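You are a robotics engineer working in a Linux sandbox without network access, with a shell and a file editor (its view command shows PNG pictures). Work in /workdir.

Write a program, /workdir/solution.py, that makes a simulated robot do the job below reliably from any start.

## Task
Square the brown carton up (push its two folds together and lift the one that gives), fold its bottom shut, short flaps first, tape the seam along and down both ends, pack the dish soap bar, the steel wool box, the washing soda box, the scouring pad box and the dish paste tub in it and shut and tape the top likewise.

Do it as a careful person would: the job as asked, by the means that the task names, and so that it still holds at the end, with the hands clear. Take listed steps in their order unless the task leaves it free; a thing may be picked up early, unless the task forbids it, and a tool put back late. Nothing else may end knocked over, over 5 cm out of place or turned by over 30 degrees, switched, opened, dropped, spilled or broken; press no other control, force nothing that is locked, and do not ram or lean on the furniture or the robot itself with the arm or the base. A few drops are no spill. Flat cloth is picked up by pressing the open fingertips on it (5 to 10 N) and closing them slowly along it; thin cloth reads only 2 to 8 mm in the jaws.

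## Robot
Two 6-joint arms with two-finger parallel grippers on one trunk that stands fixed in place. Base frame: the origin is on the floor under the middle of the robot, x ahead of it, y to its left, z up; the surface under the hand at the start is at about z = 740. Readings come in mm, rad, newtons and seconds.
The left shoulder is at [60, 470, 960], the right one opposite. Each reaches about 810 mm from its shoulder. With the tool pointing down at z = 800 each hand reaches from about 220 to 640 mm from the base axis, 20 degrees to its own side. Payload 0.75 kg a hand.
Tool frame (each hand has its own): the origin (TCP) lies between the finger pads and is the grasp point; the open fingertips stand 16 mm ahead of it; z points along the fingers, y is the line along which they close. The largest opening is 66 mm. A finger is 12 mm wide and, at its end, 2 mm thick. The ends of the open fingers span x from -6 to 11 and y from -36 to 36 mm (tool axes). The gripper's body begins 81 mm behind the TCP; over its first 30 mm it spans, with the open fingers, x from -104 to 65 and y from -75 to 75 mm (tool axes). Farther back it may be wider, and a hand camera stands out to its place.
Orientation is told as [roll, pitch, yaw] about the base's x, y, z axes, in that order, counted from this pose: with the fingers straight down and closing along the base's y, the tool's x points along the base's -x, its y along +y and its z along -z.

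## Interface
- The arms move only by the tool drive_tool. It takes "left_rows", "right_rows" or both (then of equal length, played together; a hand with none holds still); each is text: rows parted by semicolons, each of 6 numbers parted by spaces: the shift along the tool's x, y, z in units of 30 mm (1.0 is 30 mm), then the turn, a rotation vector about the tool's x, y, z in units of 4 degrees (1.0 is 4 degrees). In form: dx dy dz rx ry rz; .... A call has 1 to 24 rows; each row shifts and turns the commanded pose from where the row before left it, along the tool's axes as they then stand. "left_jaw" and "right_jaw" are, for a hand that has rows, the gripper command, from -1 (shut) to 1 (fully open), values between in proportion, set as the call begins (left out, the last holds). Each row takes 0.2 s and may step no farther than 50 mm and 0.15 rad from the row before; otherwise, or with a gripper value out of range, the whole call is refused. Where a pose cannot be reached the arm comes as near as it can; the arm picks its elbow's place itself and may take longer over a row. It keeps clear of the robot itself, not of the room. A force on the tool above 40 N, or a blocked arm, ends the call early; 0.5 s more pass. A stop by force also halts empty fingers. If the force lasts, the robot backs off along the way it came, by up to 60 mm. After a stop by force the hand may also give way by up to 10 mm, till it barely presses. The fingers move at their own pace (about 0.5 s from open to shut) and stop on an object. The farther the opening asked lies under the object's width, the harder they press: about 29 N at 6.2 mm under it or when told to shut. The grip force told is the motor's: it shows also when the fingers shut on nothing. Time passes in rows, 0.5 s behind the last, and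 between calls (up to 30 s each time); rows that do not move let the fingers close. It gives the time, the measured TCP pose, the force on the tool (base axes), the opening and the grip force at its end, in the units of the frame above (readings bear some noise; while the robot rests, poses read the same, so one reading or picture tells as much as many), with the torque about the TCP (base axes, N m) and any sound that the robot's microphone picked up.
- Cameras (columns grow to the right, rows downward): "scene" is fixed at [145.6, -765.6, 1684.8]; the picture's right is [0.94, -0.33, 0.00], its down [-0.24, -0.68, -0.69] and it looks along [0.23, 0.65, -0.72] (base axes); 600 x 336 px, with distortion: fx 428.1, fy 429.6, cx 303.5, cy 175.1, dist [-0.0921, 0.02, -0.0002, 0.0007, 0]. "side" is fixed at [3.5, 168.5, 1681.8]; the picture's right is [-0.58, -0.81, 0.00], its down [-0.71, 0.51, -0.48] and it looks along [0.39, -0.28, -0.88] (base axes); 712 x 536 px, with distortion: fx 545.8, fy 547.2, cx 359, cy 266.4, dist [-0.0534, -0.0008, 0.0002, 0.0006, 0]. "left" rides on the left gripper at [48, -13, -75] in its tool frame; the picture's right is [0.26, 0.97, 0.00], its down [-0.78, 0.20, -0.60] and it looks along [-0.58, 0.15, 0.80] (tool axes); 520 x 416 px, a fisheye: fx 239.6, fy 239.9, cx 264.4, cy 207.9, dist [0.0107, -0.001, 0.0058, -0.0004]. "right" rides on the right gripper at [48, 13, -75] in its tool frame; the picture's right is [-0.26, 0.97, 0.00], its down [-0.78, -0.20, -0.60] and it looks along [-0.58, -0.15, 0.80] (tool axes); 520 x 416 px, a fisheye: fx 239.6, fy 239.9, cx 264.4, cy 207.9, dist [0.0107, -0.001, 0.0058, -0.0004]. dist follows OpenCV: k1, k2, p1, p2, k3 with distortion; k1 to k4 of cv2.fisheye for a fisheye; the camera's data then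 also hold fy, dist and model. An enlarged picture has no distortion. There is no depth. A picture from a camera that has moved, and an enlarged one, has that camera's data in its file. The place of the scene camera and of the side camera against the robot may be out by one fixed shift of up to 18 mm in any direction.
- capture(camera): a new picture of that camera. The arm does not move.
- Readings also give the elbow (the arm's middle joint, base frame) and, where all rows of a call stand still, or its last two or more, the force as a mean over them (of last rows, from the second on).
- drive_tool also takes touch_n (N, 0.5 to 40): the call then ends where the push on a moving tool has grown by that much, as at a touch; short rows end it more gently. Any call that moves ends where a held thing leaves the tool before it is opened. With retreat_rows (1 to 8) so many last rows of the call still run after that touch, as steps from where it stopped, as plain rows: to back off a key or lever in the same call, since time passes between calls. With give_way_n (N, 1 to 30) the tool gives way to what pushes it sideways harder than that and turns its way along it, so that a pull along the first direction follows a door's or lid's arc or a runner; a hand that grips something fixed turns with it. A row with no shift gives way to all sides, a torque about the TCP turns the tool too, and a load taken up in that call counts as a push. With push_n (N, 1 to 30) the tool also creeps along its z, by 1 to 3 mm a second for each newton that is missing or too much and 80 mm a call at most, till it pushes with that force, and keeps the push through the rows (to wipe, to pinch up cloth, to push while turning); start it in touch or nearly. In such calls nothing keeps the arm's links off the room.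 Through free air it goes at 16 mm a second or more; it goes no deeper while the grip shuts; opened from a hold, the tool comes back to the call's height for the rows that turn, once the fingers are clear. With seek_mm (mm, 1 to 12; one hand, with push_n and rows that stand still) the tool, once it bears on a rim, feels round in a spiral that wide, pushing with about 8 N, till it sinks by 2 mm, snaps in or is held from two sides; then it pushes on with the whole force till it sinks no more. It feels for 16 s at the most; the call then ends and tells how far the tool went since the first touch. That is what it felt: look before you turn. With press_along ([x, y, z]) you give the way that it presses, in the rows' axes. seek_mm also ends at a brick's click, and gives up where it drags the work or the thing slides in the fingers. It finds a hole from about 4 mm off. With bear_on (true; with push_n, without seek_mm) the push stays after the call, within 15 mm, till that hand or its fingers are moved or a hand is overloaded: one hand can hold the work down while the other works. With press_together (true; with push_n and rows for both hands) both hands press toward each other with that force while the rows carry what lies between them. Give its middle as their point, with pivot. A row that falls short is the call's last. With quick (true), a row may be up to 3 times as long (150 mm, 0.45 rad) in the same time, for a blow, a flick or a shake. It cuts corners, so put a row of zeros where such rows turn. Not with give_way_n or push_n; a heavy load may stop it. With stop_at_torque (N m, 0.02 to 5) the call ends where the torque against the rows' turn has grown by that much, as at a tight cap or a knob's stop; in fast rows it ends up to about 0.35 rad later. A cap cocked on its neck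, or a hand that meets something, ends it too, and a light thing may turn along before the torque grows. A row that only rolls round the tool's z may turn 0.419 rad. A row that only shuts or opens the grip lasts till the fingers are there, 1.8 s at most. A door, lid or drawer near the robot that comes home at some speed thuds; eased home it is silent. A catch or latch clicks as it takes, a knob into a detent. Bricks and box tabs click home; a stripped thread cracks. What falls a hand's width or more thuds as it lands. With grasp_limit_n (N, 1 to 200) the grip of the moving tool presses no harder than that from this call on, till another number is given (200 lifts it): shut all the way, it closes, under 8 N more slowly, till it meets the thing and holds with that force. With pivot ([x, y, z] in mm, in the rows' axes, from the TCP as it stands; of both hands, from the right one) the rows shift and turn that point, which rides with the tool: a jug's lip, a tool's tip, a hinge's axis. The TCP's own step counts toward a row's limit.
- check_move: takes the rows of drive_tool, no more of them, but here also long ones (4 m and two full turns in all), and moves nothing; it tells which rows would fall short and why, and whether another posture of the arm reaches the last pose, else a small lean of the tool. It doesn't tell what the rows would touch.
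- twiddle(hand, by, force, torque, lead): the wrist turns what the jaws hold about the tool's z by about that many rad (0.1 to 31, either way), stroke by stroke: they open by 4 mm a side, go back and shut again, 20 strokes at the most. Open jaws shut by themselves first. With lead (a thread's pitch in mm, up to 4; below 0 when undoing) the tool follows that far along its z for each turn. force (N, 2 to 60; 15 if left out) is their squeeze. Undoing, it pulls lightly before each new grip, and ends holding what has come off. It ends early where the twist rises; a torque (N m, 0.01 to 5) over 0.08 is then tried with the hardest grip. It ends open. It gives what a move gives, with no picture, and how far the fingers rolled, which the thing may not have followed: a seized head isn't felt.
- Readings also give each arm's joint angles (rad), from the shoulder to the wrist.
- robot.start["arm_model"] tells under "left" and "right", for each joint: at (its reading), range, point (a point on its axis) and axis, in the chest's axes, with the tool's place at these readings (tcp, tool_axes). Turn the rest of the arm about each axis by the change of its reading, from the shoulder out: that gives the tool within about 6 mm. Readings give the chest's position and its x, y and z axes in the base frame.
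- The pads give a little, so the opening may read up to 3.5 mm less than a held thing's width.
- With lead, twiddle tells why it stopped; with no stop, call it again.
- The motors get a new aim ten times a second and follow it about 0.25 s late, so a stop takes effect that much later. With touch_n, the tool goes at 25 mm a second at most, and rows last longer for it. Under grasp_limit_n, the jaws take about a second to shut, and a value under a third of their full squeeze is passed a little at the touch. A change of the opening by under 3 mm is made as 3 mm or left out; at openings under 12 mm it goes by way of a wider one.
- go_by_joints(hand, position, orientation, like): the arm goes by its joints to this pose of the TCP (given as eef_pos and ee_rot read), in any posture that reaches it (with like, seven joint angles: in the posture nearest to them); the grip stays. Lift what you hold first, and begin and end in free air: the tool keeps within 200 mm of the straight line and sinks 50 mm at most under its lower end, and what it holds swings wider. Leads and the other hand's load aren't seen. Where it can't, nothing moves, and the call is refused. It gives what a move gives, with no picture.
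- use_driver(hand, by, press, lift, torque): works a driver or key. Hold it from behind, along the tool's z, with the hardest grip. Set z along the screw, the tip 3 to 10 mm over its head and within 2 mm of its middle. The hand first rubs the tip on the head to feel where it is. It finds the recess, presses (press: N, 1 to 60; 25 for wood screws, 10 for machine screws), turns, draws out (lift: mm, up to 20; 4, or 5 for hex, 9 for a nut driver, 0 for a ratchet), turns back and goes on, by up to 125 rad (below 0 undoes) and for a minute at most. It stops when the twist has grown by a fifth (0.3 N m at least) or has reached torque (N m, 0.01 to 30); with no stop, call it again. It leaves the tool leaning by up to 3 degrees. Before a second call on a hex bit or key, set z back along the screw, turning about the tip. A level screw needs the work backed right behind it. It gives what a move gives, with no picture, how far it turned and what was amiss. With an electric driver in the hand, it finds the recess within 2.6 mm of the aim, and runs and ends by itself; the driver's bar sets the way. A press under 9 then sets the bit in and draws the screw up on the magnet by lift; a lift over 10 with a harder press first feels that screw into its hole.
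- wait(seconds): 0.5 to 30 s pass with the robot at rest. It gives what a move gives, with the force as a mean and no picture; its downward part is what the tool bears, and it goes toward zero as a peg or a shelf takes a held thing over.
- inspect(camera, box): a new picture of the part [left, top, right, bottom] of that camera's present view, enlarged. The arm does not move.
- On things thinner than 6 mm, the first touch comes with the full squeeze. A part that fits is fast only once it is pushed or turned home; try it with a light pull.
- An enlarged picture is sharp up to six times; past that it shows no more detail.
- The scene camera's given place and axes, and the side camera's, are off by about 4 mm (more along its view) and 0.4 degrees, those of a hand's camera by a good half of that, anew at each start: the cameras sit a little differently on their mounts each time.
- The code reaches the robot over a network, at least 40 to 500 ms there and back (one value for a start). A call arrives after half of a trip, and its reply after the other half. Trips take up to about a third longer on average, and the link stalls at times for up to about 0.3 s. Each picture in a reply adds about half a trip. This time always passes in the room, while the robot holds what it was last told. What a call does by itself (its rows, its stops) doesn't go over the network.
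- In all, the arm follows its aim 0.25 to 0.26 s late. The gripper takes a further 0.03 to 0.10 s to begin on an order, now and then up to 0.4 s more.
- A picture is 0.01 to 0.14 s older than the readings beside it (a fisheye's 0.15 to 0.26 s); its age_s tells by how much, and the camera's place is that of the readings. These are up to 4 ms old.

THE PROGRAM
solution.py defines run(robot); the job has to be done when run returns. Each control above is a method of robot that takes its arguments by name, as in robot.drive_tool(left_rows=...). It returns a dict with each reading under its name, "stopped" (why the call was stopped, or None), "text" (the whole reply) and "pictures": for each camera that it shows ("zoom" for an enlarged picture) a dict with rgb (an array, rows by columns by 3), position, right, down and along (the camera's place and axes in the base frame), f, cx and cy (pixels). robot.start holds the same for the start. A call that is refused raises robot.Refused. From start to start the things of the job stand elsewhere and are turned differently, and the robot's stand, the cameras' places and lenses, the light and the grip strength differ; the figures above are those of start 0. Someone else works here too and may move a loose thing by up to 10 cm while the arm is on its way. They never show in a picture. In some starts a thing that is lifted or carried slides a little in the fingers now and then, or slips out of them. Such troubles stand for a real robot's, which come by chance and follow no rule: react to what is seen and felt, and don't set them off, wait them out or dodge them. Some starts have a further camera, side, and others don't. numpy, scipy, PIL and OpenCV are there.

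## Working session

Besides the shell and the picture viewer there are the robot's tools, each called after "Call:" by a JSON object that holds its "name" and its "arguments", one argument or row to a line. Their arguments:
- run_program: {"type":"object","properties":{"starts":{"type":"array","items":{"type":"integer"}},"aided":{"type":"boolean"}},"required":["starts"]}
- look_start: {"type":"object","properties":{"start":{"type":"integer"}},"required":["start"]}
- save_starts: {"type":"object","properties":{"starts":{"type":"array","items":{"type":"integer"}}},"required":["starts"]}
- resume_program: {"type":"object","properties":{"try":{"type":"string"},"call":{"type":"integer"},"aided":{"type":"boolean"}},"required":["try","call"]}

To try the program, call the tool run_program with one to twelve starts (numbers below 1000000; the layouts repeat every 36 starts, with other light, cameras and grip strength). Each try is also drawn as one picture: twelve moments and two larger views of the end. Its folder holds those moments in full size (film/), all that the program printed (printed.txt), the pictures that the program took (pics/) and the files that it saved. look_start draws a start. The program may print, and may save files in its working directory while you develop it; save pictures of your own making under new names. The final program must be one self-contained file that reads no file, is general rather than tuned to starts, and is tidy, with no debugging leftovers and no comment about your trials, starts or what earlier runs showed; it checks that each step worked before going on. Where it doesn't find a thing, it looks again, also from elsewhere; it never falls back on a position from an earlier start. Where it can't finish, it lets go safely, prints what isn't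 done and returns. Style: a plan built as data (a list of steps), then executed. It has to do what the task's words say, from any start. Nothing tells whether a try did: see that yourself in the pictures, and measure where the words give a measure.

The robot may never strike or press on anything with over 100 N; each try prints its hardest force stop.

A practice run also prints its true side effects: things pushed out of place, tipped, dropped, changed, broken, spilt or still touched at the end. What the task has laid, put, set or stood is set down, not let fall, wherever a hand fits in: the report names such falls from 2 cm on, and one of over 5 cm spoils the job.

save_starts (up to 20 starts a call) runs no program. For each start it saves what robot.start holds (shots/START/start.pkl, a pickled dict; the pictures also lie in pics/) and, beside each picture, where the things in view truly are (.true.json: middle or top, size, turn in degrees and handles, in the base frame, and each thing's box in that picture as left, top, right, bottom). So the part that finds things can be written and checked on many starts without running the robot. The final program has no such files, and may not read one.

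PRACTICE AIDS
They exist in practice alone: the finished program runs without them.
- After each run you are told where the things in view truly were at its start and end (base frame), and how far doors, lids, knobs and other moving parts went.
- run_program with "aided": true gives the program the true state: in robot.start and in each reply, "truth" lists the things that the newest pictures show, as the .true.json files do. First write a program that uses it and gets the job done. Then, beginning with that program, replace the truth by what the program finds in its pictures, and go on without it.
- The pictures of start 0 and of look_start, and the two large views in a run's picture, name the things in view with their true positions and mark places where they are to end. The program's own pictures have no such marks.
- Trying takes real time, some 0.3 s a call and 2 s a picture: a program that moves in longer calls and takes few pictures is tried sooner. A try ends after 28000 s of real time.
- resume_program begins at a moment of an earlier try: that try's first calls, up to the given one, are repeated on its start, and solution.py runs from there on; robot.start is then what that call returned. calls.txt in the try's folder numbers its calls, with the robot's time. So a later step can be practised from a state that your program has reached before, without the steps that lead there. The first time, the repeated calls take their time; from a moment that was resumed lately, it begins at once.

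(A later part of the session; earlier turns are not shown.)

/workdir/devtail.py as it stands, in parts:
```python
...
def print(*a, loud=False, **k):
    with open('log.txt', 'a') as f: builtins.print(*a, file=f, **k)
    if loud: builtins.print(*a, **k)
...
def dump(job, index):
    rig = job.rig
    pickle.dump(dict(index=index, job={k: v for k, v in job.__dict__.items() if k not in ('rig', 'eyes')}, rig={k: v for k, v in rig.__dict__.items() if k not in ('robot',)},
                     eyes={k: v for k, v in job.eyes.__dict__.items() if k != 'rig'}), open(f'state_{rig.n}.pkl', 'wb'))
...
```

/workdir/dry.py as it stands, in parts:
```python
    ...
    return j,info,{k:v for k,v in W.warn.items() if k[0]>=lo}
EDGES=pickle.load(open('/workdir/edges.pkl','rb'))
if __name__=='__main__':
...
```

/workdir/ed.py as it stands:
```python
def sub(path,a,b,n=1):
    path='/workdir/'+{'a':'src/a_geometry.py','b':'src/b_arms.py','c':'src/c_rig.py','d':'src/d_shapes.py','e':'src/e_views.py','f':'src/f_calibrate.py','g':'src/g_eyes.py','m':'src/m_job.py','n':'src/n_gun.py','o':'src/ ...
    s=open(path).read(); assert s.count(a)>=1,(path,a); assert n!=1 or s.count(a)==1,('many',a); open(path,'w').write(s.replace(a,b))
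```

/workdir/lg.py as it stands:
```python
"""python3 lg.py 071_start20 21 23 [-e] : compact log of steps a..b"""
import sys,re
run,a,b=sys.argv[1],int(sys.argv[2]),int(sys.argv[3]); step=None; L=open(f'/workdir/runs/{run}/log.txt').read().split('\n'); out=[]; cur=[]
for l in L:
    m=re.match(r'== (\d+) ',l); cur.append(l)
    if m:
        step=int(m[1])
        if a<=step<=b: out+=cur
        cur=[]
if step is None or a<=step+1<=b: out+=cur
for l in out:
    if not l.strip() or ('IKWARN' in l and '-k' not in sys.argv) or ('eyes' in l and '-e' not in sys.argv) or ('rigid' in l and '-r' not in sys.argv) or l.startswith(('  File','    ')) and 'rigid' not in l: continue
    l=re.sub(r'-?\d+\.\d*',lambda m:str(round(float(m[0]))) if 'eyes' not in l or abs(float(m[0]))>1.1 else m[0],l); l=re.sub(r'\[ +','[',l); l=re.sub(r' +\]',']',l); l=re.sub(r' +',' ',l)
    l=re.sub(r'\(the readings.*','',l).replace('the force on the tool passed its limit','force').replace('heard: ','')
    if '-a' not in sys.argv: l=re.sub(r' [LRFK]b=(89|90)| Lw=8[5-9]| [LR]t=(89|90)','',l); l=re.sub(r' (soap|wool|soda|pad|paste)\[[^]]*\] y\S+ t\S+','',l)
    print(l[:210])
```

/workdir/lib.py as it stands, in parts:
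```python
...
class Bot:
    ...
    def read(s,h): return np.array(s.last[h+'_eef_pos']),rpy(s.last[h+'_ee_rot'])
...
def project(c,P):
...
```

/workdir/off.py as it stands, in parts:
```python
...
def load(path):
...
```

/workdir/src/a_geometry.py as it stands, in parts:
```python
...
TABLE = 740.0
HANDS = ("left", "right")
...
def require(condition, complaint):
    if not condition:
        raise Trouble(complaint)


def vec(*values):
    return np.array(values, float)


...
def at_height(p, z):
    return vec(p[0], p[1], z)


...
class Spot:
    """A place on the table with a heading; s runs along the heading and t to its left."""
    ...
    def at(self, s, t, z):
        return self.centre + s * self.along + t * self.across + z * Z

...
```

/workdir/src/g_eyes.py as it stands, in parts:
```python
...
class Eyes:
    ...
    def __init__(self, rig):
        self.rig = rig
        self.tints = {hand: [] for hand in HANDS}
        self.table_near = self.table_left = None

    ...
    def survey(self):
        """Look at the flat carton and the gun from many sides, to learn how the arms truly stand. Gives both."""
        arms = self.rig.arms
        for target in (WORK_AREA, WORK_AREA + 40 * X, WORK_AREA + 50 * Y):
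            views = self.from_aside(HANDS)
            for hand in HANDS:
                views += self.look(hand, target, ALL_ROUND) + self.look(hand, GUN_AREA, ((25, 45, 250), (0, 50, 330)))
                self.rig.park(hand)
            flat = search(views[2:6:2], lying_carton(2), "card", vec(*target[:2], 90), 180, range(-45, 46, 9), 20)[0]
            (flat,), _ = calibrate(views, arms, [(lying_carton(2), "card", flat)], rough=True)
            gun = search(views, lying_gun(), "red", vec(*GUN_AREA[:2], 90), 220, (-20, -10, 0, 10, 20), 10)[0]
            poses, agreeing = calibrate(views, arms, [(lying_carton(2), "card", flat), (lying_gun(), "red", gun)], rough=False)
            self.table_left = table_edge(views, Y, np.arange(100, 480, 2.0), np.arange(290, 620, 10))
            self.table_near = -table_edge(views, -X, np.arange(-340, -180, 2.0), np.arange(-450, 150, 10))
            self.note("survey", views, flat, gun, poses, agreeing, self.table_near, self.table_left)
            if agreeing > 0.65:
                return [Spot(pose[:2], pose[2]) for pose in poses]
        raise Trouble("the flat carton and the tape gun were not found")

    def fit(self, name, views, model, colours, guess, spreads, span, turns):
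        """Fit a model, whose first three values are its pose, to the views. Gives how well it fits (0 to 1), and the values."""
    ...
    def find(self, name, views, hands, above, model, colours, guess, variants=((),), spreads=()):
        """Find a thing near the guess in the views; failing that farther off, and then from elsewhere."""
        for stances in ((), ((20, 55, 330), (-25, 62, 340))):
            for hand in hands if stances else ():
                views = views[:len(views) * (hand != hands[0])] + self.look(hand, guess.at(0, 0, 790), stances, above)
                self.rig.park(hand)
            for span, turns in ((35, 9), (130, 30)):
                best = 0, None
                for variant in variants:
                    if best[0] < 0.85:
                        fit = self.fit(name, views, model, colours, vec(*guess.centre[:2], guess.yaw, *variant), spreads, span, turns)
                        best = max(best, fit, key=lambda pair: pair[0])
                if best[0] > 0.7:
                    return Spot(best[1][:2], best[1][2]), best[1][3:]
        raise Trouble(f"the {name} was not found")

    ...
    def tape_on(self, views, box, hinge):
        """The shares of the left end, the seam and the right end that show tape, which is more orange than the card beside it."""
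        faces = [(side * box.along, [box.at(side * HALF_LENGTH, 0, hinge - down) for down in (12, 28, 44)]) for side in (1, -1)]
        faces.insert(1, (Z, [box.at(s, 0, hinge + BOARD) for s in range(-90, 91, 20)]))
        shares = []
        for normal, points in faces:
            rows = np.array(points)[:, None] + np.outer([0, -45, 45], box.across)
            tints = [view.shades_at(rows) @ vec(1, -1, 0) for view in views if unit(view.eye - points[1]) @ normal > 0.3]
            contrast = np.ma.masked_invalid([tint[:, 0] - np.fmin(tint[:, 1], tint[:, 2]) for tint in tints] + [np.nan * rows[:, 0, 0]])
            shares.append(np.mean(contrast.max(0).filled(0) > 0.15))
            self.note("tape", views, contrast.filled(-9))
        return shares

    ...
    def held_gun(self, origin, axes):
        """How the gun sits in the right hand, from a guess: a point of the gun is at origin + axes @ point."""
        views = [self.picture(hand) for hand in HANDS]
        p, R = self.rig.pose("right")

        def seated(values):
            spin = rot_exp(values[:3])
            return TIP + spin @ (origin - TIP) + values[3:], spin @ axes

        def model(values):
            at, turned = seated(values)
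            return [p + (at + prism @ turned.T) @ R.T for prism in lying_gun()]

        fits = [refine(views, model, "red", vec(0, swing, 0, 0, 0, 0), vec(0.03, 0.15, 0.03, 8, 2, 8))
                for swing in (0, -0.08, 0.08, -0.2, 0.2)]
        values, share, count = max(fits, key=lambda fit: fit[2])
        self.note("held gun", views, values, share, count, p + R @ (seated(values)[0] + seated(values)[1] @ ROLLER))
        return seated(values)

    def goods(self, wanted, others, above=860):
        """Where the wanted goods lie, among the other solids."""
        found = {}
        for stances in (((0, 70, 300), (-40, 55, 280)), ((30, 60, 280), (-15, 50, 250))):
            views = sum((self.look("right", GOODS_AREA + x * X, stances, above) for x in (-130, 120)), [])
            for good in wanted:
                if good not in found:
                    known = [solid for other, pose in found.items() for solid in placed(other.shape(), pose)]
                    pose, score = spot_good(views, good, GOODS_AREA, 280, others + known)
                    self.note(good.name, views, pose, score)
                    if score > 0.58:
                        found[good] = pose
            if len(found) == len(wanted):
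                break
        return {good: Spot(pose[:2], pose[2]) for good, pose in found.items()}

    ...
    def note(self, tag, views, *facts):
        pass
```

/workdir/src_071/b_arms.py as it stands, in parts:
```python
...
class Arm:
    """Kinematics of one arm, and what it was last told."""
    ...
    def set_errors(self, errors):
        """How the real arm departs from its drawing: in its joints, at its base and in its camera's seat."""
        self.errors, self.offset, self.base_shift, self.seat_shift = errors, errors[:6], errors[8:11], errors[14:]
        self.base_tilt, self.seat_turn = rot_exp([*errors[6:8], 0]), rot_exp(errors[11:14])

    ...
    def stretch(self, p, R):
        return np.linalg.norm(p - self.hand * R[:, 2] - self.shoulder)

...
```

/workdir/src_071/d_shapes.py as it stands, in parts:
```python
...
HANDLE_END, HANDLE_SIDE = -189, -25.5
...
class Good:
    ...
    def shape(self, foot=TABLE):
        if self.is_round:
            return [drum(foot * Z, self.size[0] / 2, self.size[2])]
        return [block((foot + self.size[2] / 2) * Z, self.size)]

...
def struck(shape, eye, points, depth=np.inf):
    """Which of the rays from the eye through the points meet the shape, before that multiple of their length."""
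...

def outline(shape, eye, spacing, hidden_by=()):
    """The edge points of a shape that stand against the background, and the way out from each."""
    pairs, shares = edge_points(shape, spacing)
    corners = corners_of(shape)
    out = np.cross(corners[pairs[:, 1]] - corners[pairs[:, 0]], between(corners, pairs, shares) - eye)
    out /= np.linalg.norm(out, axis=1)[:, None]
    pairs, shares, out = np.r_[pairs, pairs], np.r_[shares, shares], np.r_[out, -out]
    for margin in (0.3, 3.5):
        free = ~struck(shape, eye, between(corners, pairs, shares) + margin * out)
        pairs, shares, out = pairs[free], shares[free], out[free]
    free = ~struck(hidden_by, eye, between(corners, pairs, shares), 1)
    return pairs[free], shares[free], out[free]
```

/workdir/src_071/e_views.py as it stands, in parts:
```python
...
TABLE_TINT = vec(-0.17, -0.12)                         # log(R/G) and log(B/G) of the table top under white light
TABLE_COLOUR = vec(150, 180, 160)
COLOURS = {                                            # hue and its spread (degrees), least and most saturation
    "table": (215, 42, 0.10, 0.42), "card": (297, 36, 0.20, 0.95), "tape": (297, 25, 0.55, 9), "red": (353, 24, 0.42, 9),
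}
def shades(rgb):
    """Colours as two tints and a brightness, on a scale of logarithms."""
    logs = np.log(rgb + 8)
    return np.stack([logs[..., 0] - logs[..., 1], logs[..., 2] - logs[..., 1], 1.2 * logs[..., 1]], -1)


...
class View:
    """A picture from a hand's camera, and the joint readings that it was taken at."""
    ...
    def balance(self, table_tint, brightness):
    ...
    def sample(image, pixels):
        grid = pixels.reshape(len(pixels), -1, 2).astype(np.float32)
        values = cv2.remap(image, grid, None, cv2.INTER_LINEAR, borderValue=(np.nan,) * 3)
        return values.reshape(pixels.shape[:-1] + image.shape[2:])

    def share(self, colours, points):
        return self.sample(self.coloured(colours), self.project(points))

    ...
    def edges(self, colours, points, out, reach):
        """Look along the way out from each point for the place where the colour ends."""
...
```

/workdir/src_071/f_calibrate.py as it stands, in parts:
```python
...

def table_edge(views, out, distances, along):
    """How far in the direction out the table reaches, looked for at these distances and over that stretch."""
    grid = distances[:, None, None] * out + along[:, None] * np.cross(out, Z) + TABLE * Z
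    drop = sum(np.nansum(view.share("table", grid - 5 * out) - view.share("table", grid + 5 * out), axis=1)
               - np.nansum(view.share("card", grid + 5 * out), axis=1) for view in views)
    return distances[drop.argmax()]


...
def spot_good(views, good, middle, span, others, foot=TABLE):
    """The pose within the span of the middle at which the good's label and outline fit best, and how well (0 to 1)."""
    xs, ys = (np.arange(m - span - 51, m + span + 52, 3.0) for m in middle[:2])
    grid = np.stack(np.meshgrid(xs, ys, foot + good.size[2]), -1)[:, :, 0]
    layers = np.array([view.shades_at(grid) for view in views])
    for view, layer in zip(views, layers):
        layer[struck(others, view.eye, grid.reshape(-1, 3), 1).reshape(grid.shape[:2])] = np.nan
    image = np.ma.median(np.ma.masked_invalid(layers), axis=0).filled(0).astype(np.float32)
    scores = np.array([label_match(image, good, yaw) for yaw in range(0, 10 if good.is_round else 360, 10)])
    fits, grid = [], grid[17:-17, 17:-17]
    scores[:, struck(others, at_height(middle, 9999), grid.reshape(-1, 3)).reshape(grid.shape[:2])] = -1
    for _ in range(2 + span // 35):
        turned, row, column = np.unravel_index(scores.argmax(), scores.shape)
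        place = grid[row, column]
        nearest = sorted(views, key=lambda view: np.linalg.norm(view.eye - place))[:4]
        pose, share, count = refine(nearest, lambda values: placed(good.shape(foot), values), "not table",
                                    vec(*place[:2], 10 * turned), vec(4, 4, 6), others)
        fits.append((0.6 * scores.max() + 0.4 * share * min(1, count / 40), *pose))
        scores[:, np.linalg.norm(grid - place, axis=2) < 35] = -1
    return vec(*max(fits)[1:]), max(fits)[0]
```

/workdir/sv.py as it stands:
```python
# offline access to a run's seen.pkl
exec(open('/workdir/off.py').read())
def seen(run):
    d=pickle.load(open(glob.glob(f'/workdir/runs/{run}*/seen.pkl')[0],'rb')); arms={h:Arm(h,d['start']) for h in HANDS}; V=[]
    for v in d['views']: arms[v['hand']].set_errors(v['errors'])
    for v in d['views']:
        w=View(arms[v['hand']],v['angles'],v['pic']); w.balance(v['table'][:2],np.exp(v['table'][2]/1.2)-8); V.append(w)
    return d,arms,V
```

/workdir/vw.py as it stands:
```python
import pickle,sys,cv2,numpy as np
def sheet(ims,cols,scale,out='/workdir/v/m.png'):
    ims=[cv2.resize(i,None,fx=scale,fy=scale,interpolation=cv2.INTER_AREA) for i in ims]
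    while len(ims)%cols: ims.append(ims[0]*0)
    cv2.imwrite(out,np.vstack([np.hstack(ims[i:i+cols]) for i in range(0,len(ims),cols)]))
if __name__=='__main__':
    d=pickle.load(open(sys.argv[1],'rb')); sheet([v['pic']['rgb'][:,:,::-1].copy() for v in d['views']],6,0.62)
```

View /workdir/v/te.png

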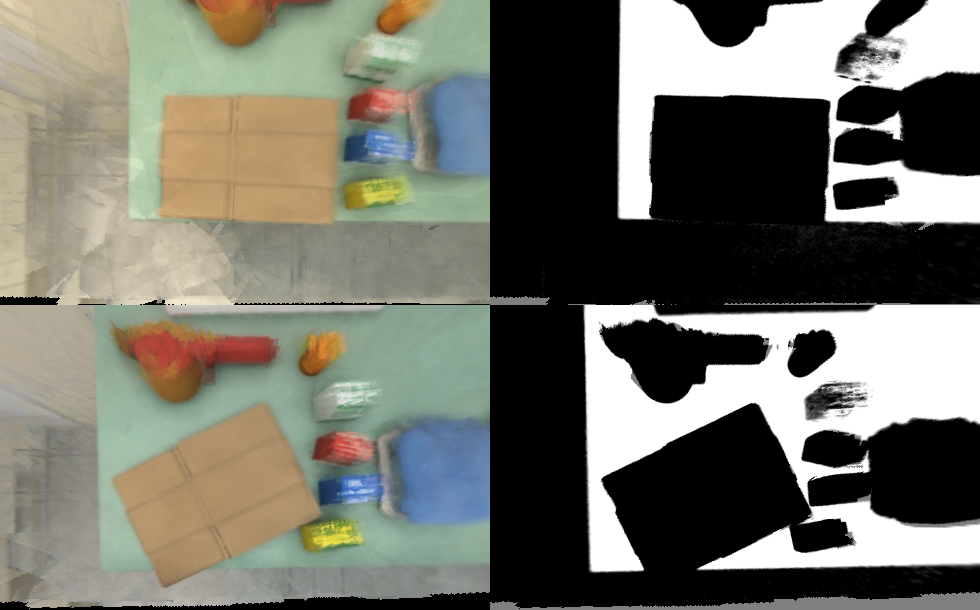

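```bash
cd /workdir && for r in 071_start0 071_start33 071_start4 071_start20; do echo $r; python3 lg.py $r 9 9 -r | grep -v "^==" | awk '/rigid/{print "    ",$0} /heard|rip|snap/{print} /^#/{print $1,$2,$3,$4, $(NF-3),$(NF-2),$(NF-1),$NF}' | paste -sd' ' | sed 's/ #/\n#/g' | head -9 | cut -c1-170; done; grep -m3 -h "grasp_force" runs/071_start0/*.txt | head -3; ls runs/071_start0 | head -20 | tr '\n' ' '
```

```text
071_start0
#182 roll -136 -20: box[346 34 863] 136       rigid[-133 -2 -31] lean 11 F[-1 0 -1] M[-24 -17 -12] w22
#187 roll -108 -53: box[347 34 861] 136       rigid[-101 4 -52] lean 7 F[-12 12 -3] M[-15 76 -4] w22
#189 roll -108 -12: box[348 34 861] 135       rigid[-90 12 1] lean 19 F[-7 11 1] M[-13 11 -12] w22
#191 roll -104 -53: box[348 34 861] 135       rigid[-87 6 -53] lean 6 F[-11 11 -2] M[7 96 7] w23
#193 roll -104 -12: box[348 34 861] 135       rigid[-76 13 0] lean 18 F[-6 12 0] M[-14 33 0] w23
#195 roll -100 -53: box[348 34 861] 135       rigid[-75 8 -54] lean 5 F[-12 10 -3] M[12 103 -8] w24  [196] rip, rip
#197 roll -100 -12: box[348 34 861] 135       rigid[-64 15 -1] lean 17 F[-8 11 1] M[-1 41 -13] w25
#199 roll -93 26: box[348 34 861] 135       rigid[-100 1 30] lean 21 F[-6 12 0] M[-16 -35 -9] w22  [202] rip, rip
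#203 roll -45 12: box[348 33 861] 135       rigid[-45 0 16] lean 12 F[2 -7 4] M[18 51 8] w22  [205] rip, rip  [206] rip
071_start33
#256 roll -136 -20: box[368 49 862] 138       rigid[-137 3 -15] lean 12 F[-2 2 0] M[-23 -26 -5] w22
#259 roll -108 -53: box[368 49 862] 138       rigid[-96 2 -61] lean 6 F[-12 12 -1] M[-21 79 -11] w22
#261 roll -108 -12: box[370 48 863] 138       rigid[-94 5 -17] lean 19 F[-8 12 -2] M[-13 36 -11] w23
#263 roll -104 -53: box[370 48 861] 138       rigid[-81 3 -60] lean 5 F[-7 6 -6] M[21 84 9] w23  [264] rip, rip
#265 roll -104 -12: box[370 48 862] 138       rigid[-81 6 -18] lean 18 F[-10 12 -1] M[-12 52 -7] w24
#267 roll -93 26: box[370 48 861] 138       rigid[-95 0 19] lean 21 F[-5 11 0] M[-11 -36 -7] w22  [270] rip
#271 roll -45 12: box[370 48 861] 138       rigid[-42 1 13] lean 11 F[2 -9 1] M[20 36 3] w22  [273] rip, rip  [274] rip
#275 roll 35 12: box[370 48 861] 138       rigid[44 -2 11] lean 25 F[-1 6 5] M[29 37 -10] w22  [276] rip  [277] rip
#278 roll 106 12: box[370 48 862] 138       rigid[124 -4 -8] lean 42 F[-6 -10 -6] M[0 -48 -21] w22
071_start4
#173 roll -136 -20: box[346 50 862] 138       rigid[-137 0 -21] lean 12 F[0 0 -1] M[0 -13 9] w22
#177 roll -108 -53: box[348 48 861] 138       rigid[-96 2 -62] lean 6 F[-7 4 -8] M[22 94 7] w22  [178] rip, rip
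#179 roll -108 -12: box[348 48 862] 138       rigid[-95 5 -15] lean 19 F[-9 9 -4] M[-15 49 -8] w22
#181 roll -93 26: box[348 48 861] 138       rigid[-94 0 19] lean 21 F[-6 11 -1] M[-17 -37 -11] w22  [184] rip
#185 roll -45 12: box[348 48 861] 138       rigid[-40 0 13] lean 11 F[1 -6 2] M[20 36 7] w22  [187] rip, rip  [188] rip, rip
#189 roll 35 12: box[348 48 861] 138       rigid[43 1 13] lean 25 F[-2 6 4] M[32 47 -22] w22  [190] rip, rip  [191] rip
#192 roll 106 12: box[348 48 862] 138       rigid[129 0 -4] lean 41 F[-4 -7 -5] M[-4 -48 -13] w22
#194 roll 132 12: box[348 48 862] 138       rigid[135 6 24] lean 62 F[-6 -8 -5] M[-5 -60 -8] w22  [195] rip
#196 roll 108 -10: box[348 48 861] 138       rigid[116 6 -1] lean 83 F[13 6 -8] M[-3 -76 24] w22  [197] rip
071_start20
#167 roll -136 -20: box[368 45 862] 137       rigid[-137 1 -16] lean 11 F[0 1 -1] M[-13 -17 -4] w22
#172 roll -108 -53: box[370 45 861] 137       rigid[-99 1 -61] lean 7 F[-12 12 -3] M[-17 84 -18] w22  [173] rip
#174 roll -108 -12: box[370 45 862] 137       rigid[-97 7 -14] lean 20 F[-8 11 -3] M[-12 47 -14] w22
#176 roll -93 26: box[370 45 862] 137       rigid[-96 2 22] lean 21 F[-4 12 -1] M[-15 -32 -6] w22  [178] snap, rip
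#179 roll -45 12: box[370 45 861] 137       rigid[-38 1 10] lean 10 F[2 -8 1] M[29 26 7] w22  [181] rip, rip  [182] rip
#183 roll 35 12: box[370 44 861] 137       rigid[46 0 9] lean 25 F[0 6 3] M[23 34 -11] w22  [184] rip, rip, rip
#186 roll 106 12: box[370 45 861] 137       rigid[131 1 -2] lean 41 F[-4 -9 -6] M[-6 -49 -14] w22
#188 roll 132 12: box[370 45 861] 137       rigid[139 8 30] lean 62 F[-6 -8 -5] M[-7 -62 -13] w22
#190 roll 108 -10: box[370 45 861] 137       rigid[103 9 12] lean 85 F[9 9 -6] M[3 -18 15] w22
138_n_turned.png 145_n_right_folded.png 155_n_left_folded.png 159_n_held.png 171_n_gripped.png 179_n_plumb.png 182_n_roll_-136_-20.png 187_n_roll_-108_-53.png 189_n_roll_-108_-12.png 191_n_roll_-104_-53.png 193_n_roll_-104_-12.png 195_n_roll_-100_-53.png 197_n_roll_-100_-12.png 199_n_roll_-93_26.png 203_n_roll_-45_12.png 207_n_roll_35_12.png 210_n_roll_106_12.png 212_n_roll_132_12.png 214_n_roll_108_-10.png 216_n_roll_108_-58.png 
```

```bash
cd /workdir && cat > hb.py <<'E'
exec(open('/workdir/off.py').read())
L=pickle.load(open('layouts.pkl','rb')); E=pickle.load(open('edges.pkl','rb'))
rows=[]
for l in range(36):
    g=Spot(np.array(L[l]['hub'],float),L[l]['gunyaw']); rows.append((np.hypot(*(g.at(HANDLE_END,HANDLE_SIDE,0)[:2]-[60,-470])),l,g.centre[:2].round().tolist(),round(g.yaw),round(np.hypot(*(g.at(-17,-11,0)[:2]-[60,470]))),E[l]))
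for r in sorted(rows)[::-1][:24]: print(round(r[0]),*r[1:])
E
python3 hb.py; for r in 071_start1 071_start15 071_start24 071_start33; do python3 lg.py $r 2 2 -e | head -5; done
```

```text
776 15 [688.0, 143.0] 89 726 (270, 325)
768 34 [703.0, 98.0] 90 761 (270, 325)
764 14 [668.0, 146.0] 90 707 (220, 375)
763 13 [684.0, 119.0] 90 734 (270, 375)
762 10 [662.0, 152.0] 90 699 (270, 325)
761 1 [693.0, 101.0] 90 751 (270, 325)
756 24 [592.0, 212.0] 94 609 (220, 375)
751 8 [672.0, 116.0] 90 725 (270, 325)
751 5 [718.0, 30.0] 90 810 (270, 225)
746 12 [652.0, 137.0] 90 697 (270, 275)
742 33 [669.0, 104.0] 90 729 (270, 325)
735 32 [689.0, 53.0] 90 773 (270, 225)
727 31 [617.0, 154.0] 90 658 (220, 325)
727 11 [699.0, 13.0] 90 804 (270, 225)
725 18 [627.0, 137.0] 90 676 (270, 325)
724 16 [626.0, 137.0] 90 675 (220, 275)
722 25 [609.0, 156.0] 90 651 (220, 325)
721 35 [675.0, 51.0] 90 763 (270, 225)
721 21 [624.0, 134.0] 90 675 (220, 325)
717 27 [659.0, 71.0] 90 738 (270, 225)
716 0 [611.0, 143.0] 90 659 (220, 325)
706 29 [674.0, 19.0] 90 781 (270, 225)
701 6 [650.0, 55.0] 90 740 (270, 275)
693 28 [685.0, -42.0] 90 827 (270, 225)
 eyes #62 tape gun: [629, 106, 91] 0.51 60
 eyes #62 tape gun: [629, 106, 120] 0.93 108
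== 2 draw the tape gun nearer done at call 63 t=130
 eyes #78 tape gun: [627, 129, 105] 0.94 109
 eyes #86 tape gun: [609, 35, 105] 0.94 108
== 2 draw the tape gun nearer done at call 87 t=197
 eyes #61 tape gun: [596, 127, 93] 0.95 108
== 2 draw the tape gun nearer done at call 62 t=128
== 2 draw the tape gun nearer done at call 87 t=198
```

```bash
cd /workdir
cat > e1.py <<'E'
from ed import sub
sub('f', '''def table_edge(views, out, distances, along):
    """How far in the direction out the table reaches, looked for at these distances and over that stretch."""
    grid = distances[:, None, None] * out + along[:, None] * np.cross(out, Z) + TABLE * Z
    drop = sum(np.nansum(view.share("table", grid - 5 * out) - view.share("table", grid + 5 * out), axis=1)
               - np.nansum(view.share("card", grid + 5 * out), axis=1) for view in views)
    return distances[drop.argmax()]
''', '''def bare_table(views):
    """Which points of the table's map show its bare top in most of the views."""
    shares = np.ma.masked_invalid([view.share("table", MAP) for view in views])
    return np.ma.median(shares, axis=0).filled(0) > 0.5
''')
sub('e', '''TABLE_COLOUR = vec(150, 180, 160)
''', '''TABLE_COLOUR = vec(150, 180, 160)
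MAP = np.stack(np.meshgrid(np.arange(170, 780, 3), np.arange(-560, 480, 3), TABLE, indexing="ij"), -1)[:, :, 0]
''')
sub('d', '''def outline(shape''', '''def covered(shape, points):
    """Which of the points lie over or under the shape."""
    return struck(shape, 1e6 * Z, points.reshape(-1, 3)).reshape(points.shape[:-1])


def outline(shape''')
sub('f', '''struck(others, at_height(middle, 9999), grid.reshape(-1, 3)).reshape(grid.shape[:2])''', 'covered(others, grid)')
sub('g', '''        self.table_near = self.table_left = None''', '''        self.table_near = self.table_left = self.bare = None''')
sub('g', '''            self.table_left = table_edge(views, Y, np.arange(100, 480, 2.0), np.arange(290, 620, 10))
            self.table_near = -table_edge(views, -X, np.arange(-340, -180, 2.0), np.arange(-450, 150, 10))
            self.note("survey", views, flat, gun, poses, agreeing, self.table_near, self.table_left)
            if agreeing > 0.65:
''', '''            if agreeing > 0.65:
                bare = bare_table(views)
                self.table_near, self.table_left = MAP[bare.sum(1) > 25, 0, 0].min(), MAP[0, bare.sum(0) > 50, 1].max()
                self.note("survey", views, flat, gun, poses, agreeing, self.table_near, self.table_left)
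''')
sub('g', 'best[0] > 0.7:', 'best[0] > 0.65:')
sub('g', '''            for good in wanted:
                if good not in found:''', '''            self.bare = bare_table(views)
            for good in wanted:
                if good not in found:''')
sub('g', '''for down in (12, 28, 44)''', 'for down in (10, 29, 48)')
sub('g', '> 0.15))', '> 0.12))')
sub('g', '''        return seated(values)

''', '''        require(share > 0.3 and count > 30, "the tape gun is not seen hanging in the hand")
        return seated(values)

''')
E
python3 e1.py && cat > te.py <<'E'
exec(open('/workdir/sv.py').read())
EDGES=pickle.load(open('/workdir/edges.pkl','rb'))
ims=[]; B={}
for f in sorted(glob.glob('runs/07*/seen.pkl')):
    run=f.split('/')[1]; l=int(run.split('start')[1])
    if l in B: continue
    d=pickle.load(open(f,'rb')); arms={h:Arm(h,d['start']) for h in HANDS}
    for v in d['views']: arms[v['hand']].set_errors(v['errors'])
    def V(i):
        v=d['views'][i]; w=View(arms[v['hand']],v['angles'],v['pic']); w.balance(v['table'][:2],np.exp(v['table'][2]/1.2)-8); return w
    bare=bare_table([V(i) for i in d['finds'][0][2]]); b2=bare_table([V(i) for i in d['finds'][1][2]]); B[l]=b2
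    print(run,EDGES[l],MAP[bare.sum(1) > 25, 0, 0].min(), MAP[0, bare.sum(0) > 50, 1].max())
    im=np.dstack([b2*255,b2*255,bare*255]).astype(np.uint8)[::-1,::-1].copy(); cv2.putText(im,str(l),(5,20),0,.7,(0,255,0),2); ims.append(im)
while len(ims)%3: ims.append(ims[0]*0)
cv2.imwrite('v/te.png',np.vstack([np.hstack(ims[i:i+3]) for i in range(0,len(ims),3)]))
pickle.dump(B,open('bare.pkl','wb'))
E
python3 te.py
```

```text
070_start0 (220, 325) 230.0 289.0
070_start1 (270, 325) 272.0 331.0
070_start10 (270, 325) 278.0 328.0
070_start15 (270, 325) 272.0 325.0
070_start20 (270, 225) 278.0 223.0
070_start22 (270, 225) 281.0 229.0
070_start24 (220, 375) 227.0 370.0
070_start32 (270, 225) 275.0 223.0
070_start33 (270, 325) 275.0 328.0
070_start4 (220, 175) 221.0 172.0
070_start5 (270, 225) 314.0 220.0
070_start9 (220, 175) 230.0 175.0
```

View /workdir/v/te.png

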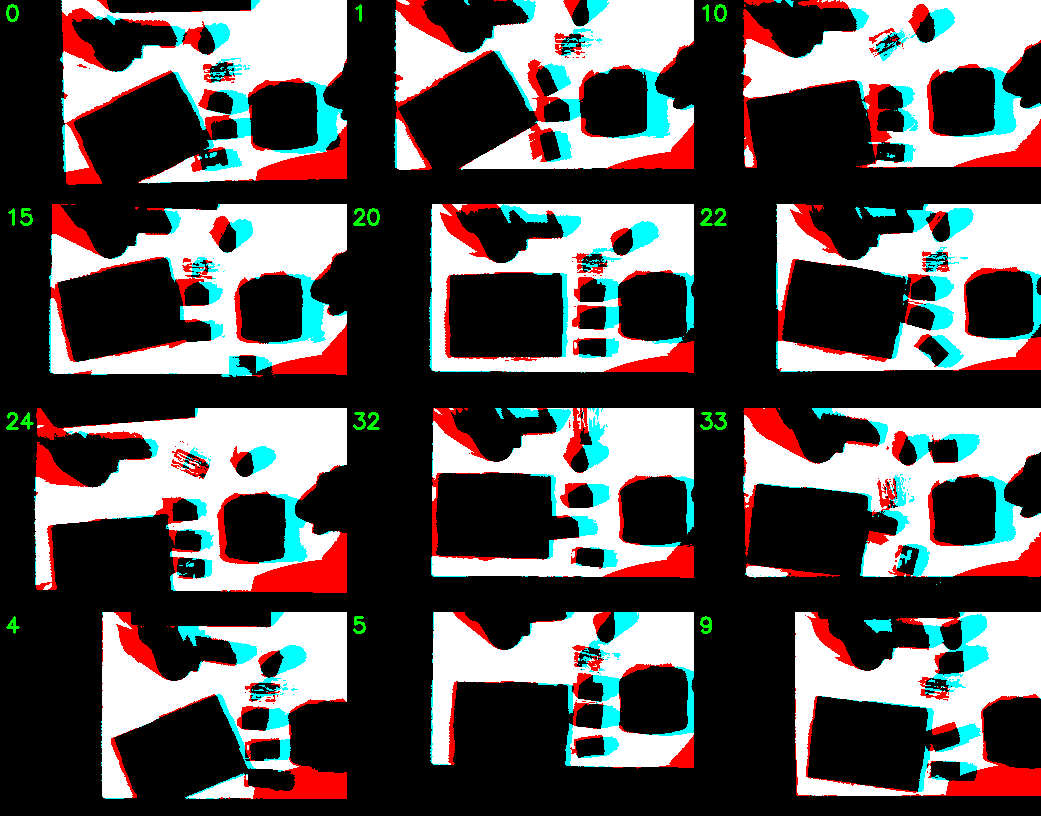

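```bash
cd /workdir && cat > e2.py <<'E'
import glob,json,pickle,numpy as np
def things(l):
    out={}
    for f in glob.glob(f'shots/{l}/pics/*.true.json'):
        T=json.load(open(f)); T=T if isinstance(T,list) else T.get('things',T)
        for t in T: out[t['name']]=t
    return out
T=things(5); print([(n,t.get('centre'),t.get('size')) for n,t in T.items() if 'carton' not in n and not any(k in n for k in('soap','wool','soda','pad','paste'))])
M={0:(230,289),1:(272,331),10:(278,328),15:(272,325),20:(278,223),22:(281,229),24:(227,370),32:(275,223),33:(275,328),4:(221,172),5:(314,220),9:(230,175)}
for l in range(36):
    s=[t for n,t in things(l).items() if 'shirt' in n]
    print(l,s and np.round(s[0]['centre'][:2]).tolist(),M.get(l,''),end=' | ')
E
python3 e2.py
```

```text
[]
0 [487.0, -605.0] (230, 289) | 1 [] (272, 331) | 2 [411.0, -324.0]  | 3 []  | 4 [411.0, -474.0] (221, 172) | 5 [] (314, 220) | 6 []  | 7 [411.0, -424.0]  | 8 [537.0, -555.0]  | 9 [411.0, -474.0] (230, 175) | 10 [537.0, -555.0] (278, 328) | 11 [461.0, -424.0]  | 12 []  | 13 [461.0, -324.0]  | 14 [411.0, -324.0]  | 15 [537.0, -555.0] (272, 325) | 16 [487.0, -605.0]  | 17 [461.0, -424.0]  | 18 []  | 19 []  | 20 [461.0, -424.0] (278, 223) | 21 []  | 22 [537.0, -655.0] (281, 229) | 23 []  | 24 [] (227, 370) | 25 [487.0, -555.0]  | 26 []  | 27 []  | 28 [461.0, -424.0]  | 29 []  | 30 [411.0, -374.0]  | 31 [487.0, -555.0]  | 32 [461.0, -424.0] (275, 223) | 33 [537.0, -555.0] (275, 328) | 34 []  | 35 [461.0, -424.0]  | 
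```

```bash
cd /workdir && cat > e2.py <<'E'
exec(open('/workdir/off.py').read())
import lib
E=pickle.load(open('edges.pkl','rb'))
M={0:(230,289),1:(272,331),10:(278,328),15:(272,325),20:(278,223),22:(281,229),24:(227,370),32:(275,223),33:(275,328),4:(221,172),5:(314,220),9:(230,175)}
N={}
for l in range(36):
    st=pickle.load(open(f'shots/{l}/start.pkl','rb')); res=[]
    for cam,c in st['pictures'].items():
        if cam not in('scene','side'): continue
        uv=lib.project(c,MAP.reshape(-1,3)).reshape(*MAP.shape[:2],2); rgb=View.sample(cv2.GaussianBlur(c['rgb'].astype(np.float32),(0,0),1),uv); t=shades(rgb)
        g=(t[...,0]<-.07)&(t[...,1]<-.0)&(t[...,0]+t[...,1]<-.16)&(rgb[...,1]>70); g=cv2.morphologyEx(g.astype(np.uint8),cv2.MORPH_OPEN,np.ones((5,5)))>0
        try: res.append((int(MAP[g.sum(1)>25,0,0].min()),int(MAP[0,g.sum(0)>40,1].max())))
        except ValueError: pass
    print(l,E[l],res,M.get(l,''))
E
python3 e2.py
```

```text
0 (220, 325) [(218, 310), (227, 292)] (230, 289)
1 (270, 325) [(275, 331), (281, 316)] (272, 331)
2 (220, 325) [(218, 343), (212, 328)] 
3 (270, 225) [(281, 244), (272, 238)] 
4 (220, 175) [(236, 178), (230, 178)] (221, 172)
5 (270, 225) [(323, 241), (317, 244)] (314, 220)
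6 (270, 275) [(257, 250), (266, 238)] 
7 (220, 225) [(224, 226), (233, 238)] 
8 (270, 325) [(263, 346), (260, 328)] 
9 (220, 175) [(218, 184), (212, 166)] (230, 175)
10 (270, 325) [(284, 97), (284, 313)] (278, 328)
11 (270, 225) [(266, 247), (266, 223)] 
12 (270, 275) [(275, 298), (275, 292)] 
13 (270, 375) [(281, 349), (287, 349)] 
14 (220, 375) [(245, 355), (242, 355)] 
15 (270, 325) [(281, 316), (293, 355)] (272, 325)
16 (220, 275) [(236, 292), (230, 292)] 
17 (270, 225) [(269, 223), (266, 226)] 
18 (270, 325) [(254, 319), (257, 343)] 
19 (220, 175) [(248, 187), (236, 166)] 
20 (270, 225) [(248, 241), (254, 241)] (278, 223)
21 (220, 325) [(224, 316), (245, 298)] 
22 (270, 225) [(275, 247), (266, 232)] (281, 229)
23 (220, 225) [(233, 226), (230, 235)] 
24 (220, 375) [(227, 406), (227, 394)] (227, 370)
25 (220, 325) [(224, 316), (227, 319)] 
26 (220, 275) [(212, 283), (215, 259)] 
27 (270, 225) [(275, 241), (263, 262)] 
28 (270, 225) [(275, 382), (266, 220)] 
29 (270, 225) [(293, 256), (281, 244)] 
30 (220, 275) [(236, 280), (236, 271)] 
31 (220, 325) [(227, 346), (224, 364)] 
32 (270, 225) [(290, 241), (287, 235)] (275, 223)
33 (270, 325) [(281, 346), (275, 343)] (275, 328)
34 (270, 325) [(284, 325), (284, 322)] 
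35 (270, 225) [(278, 250), (275, 238)] 
```

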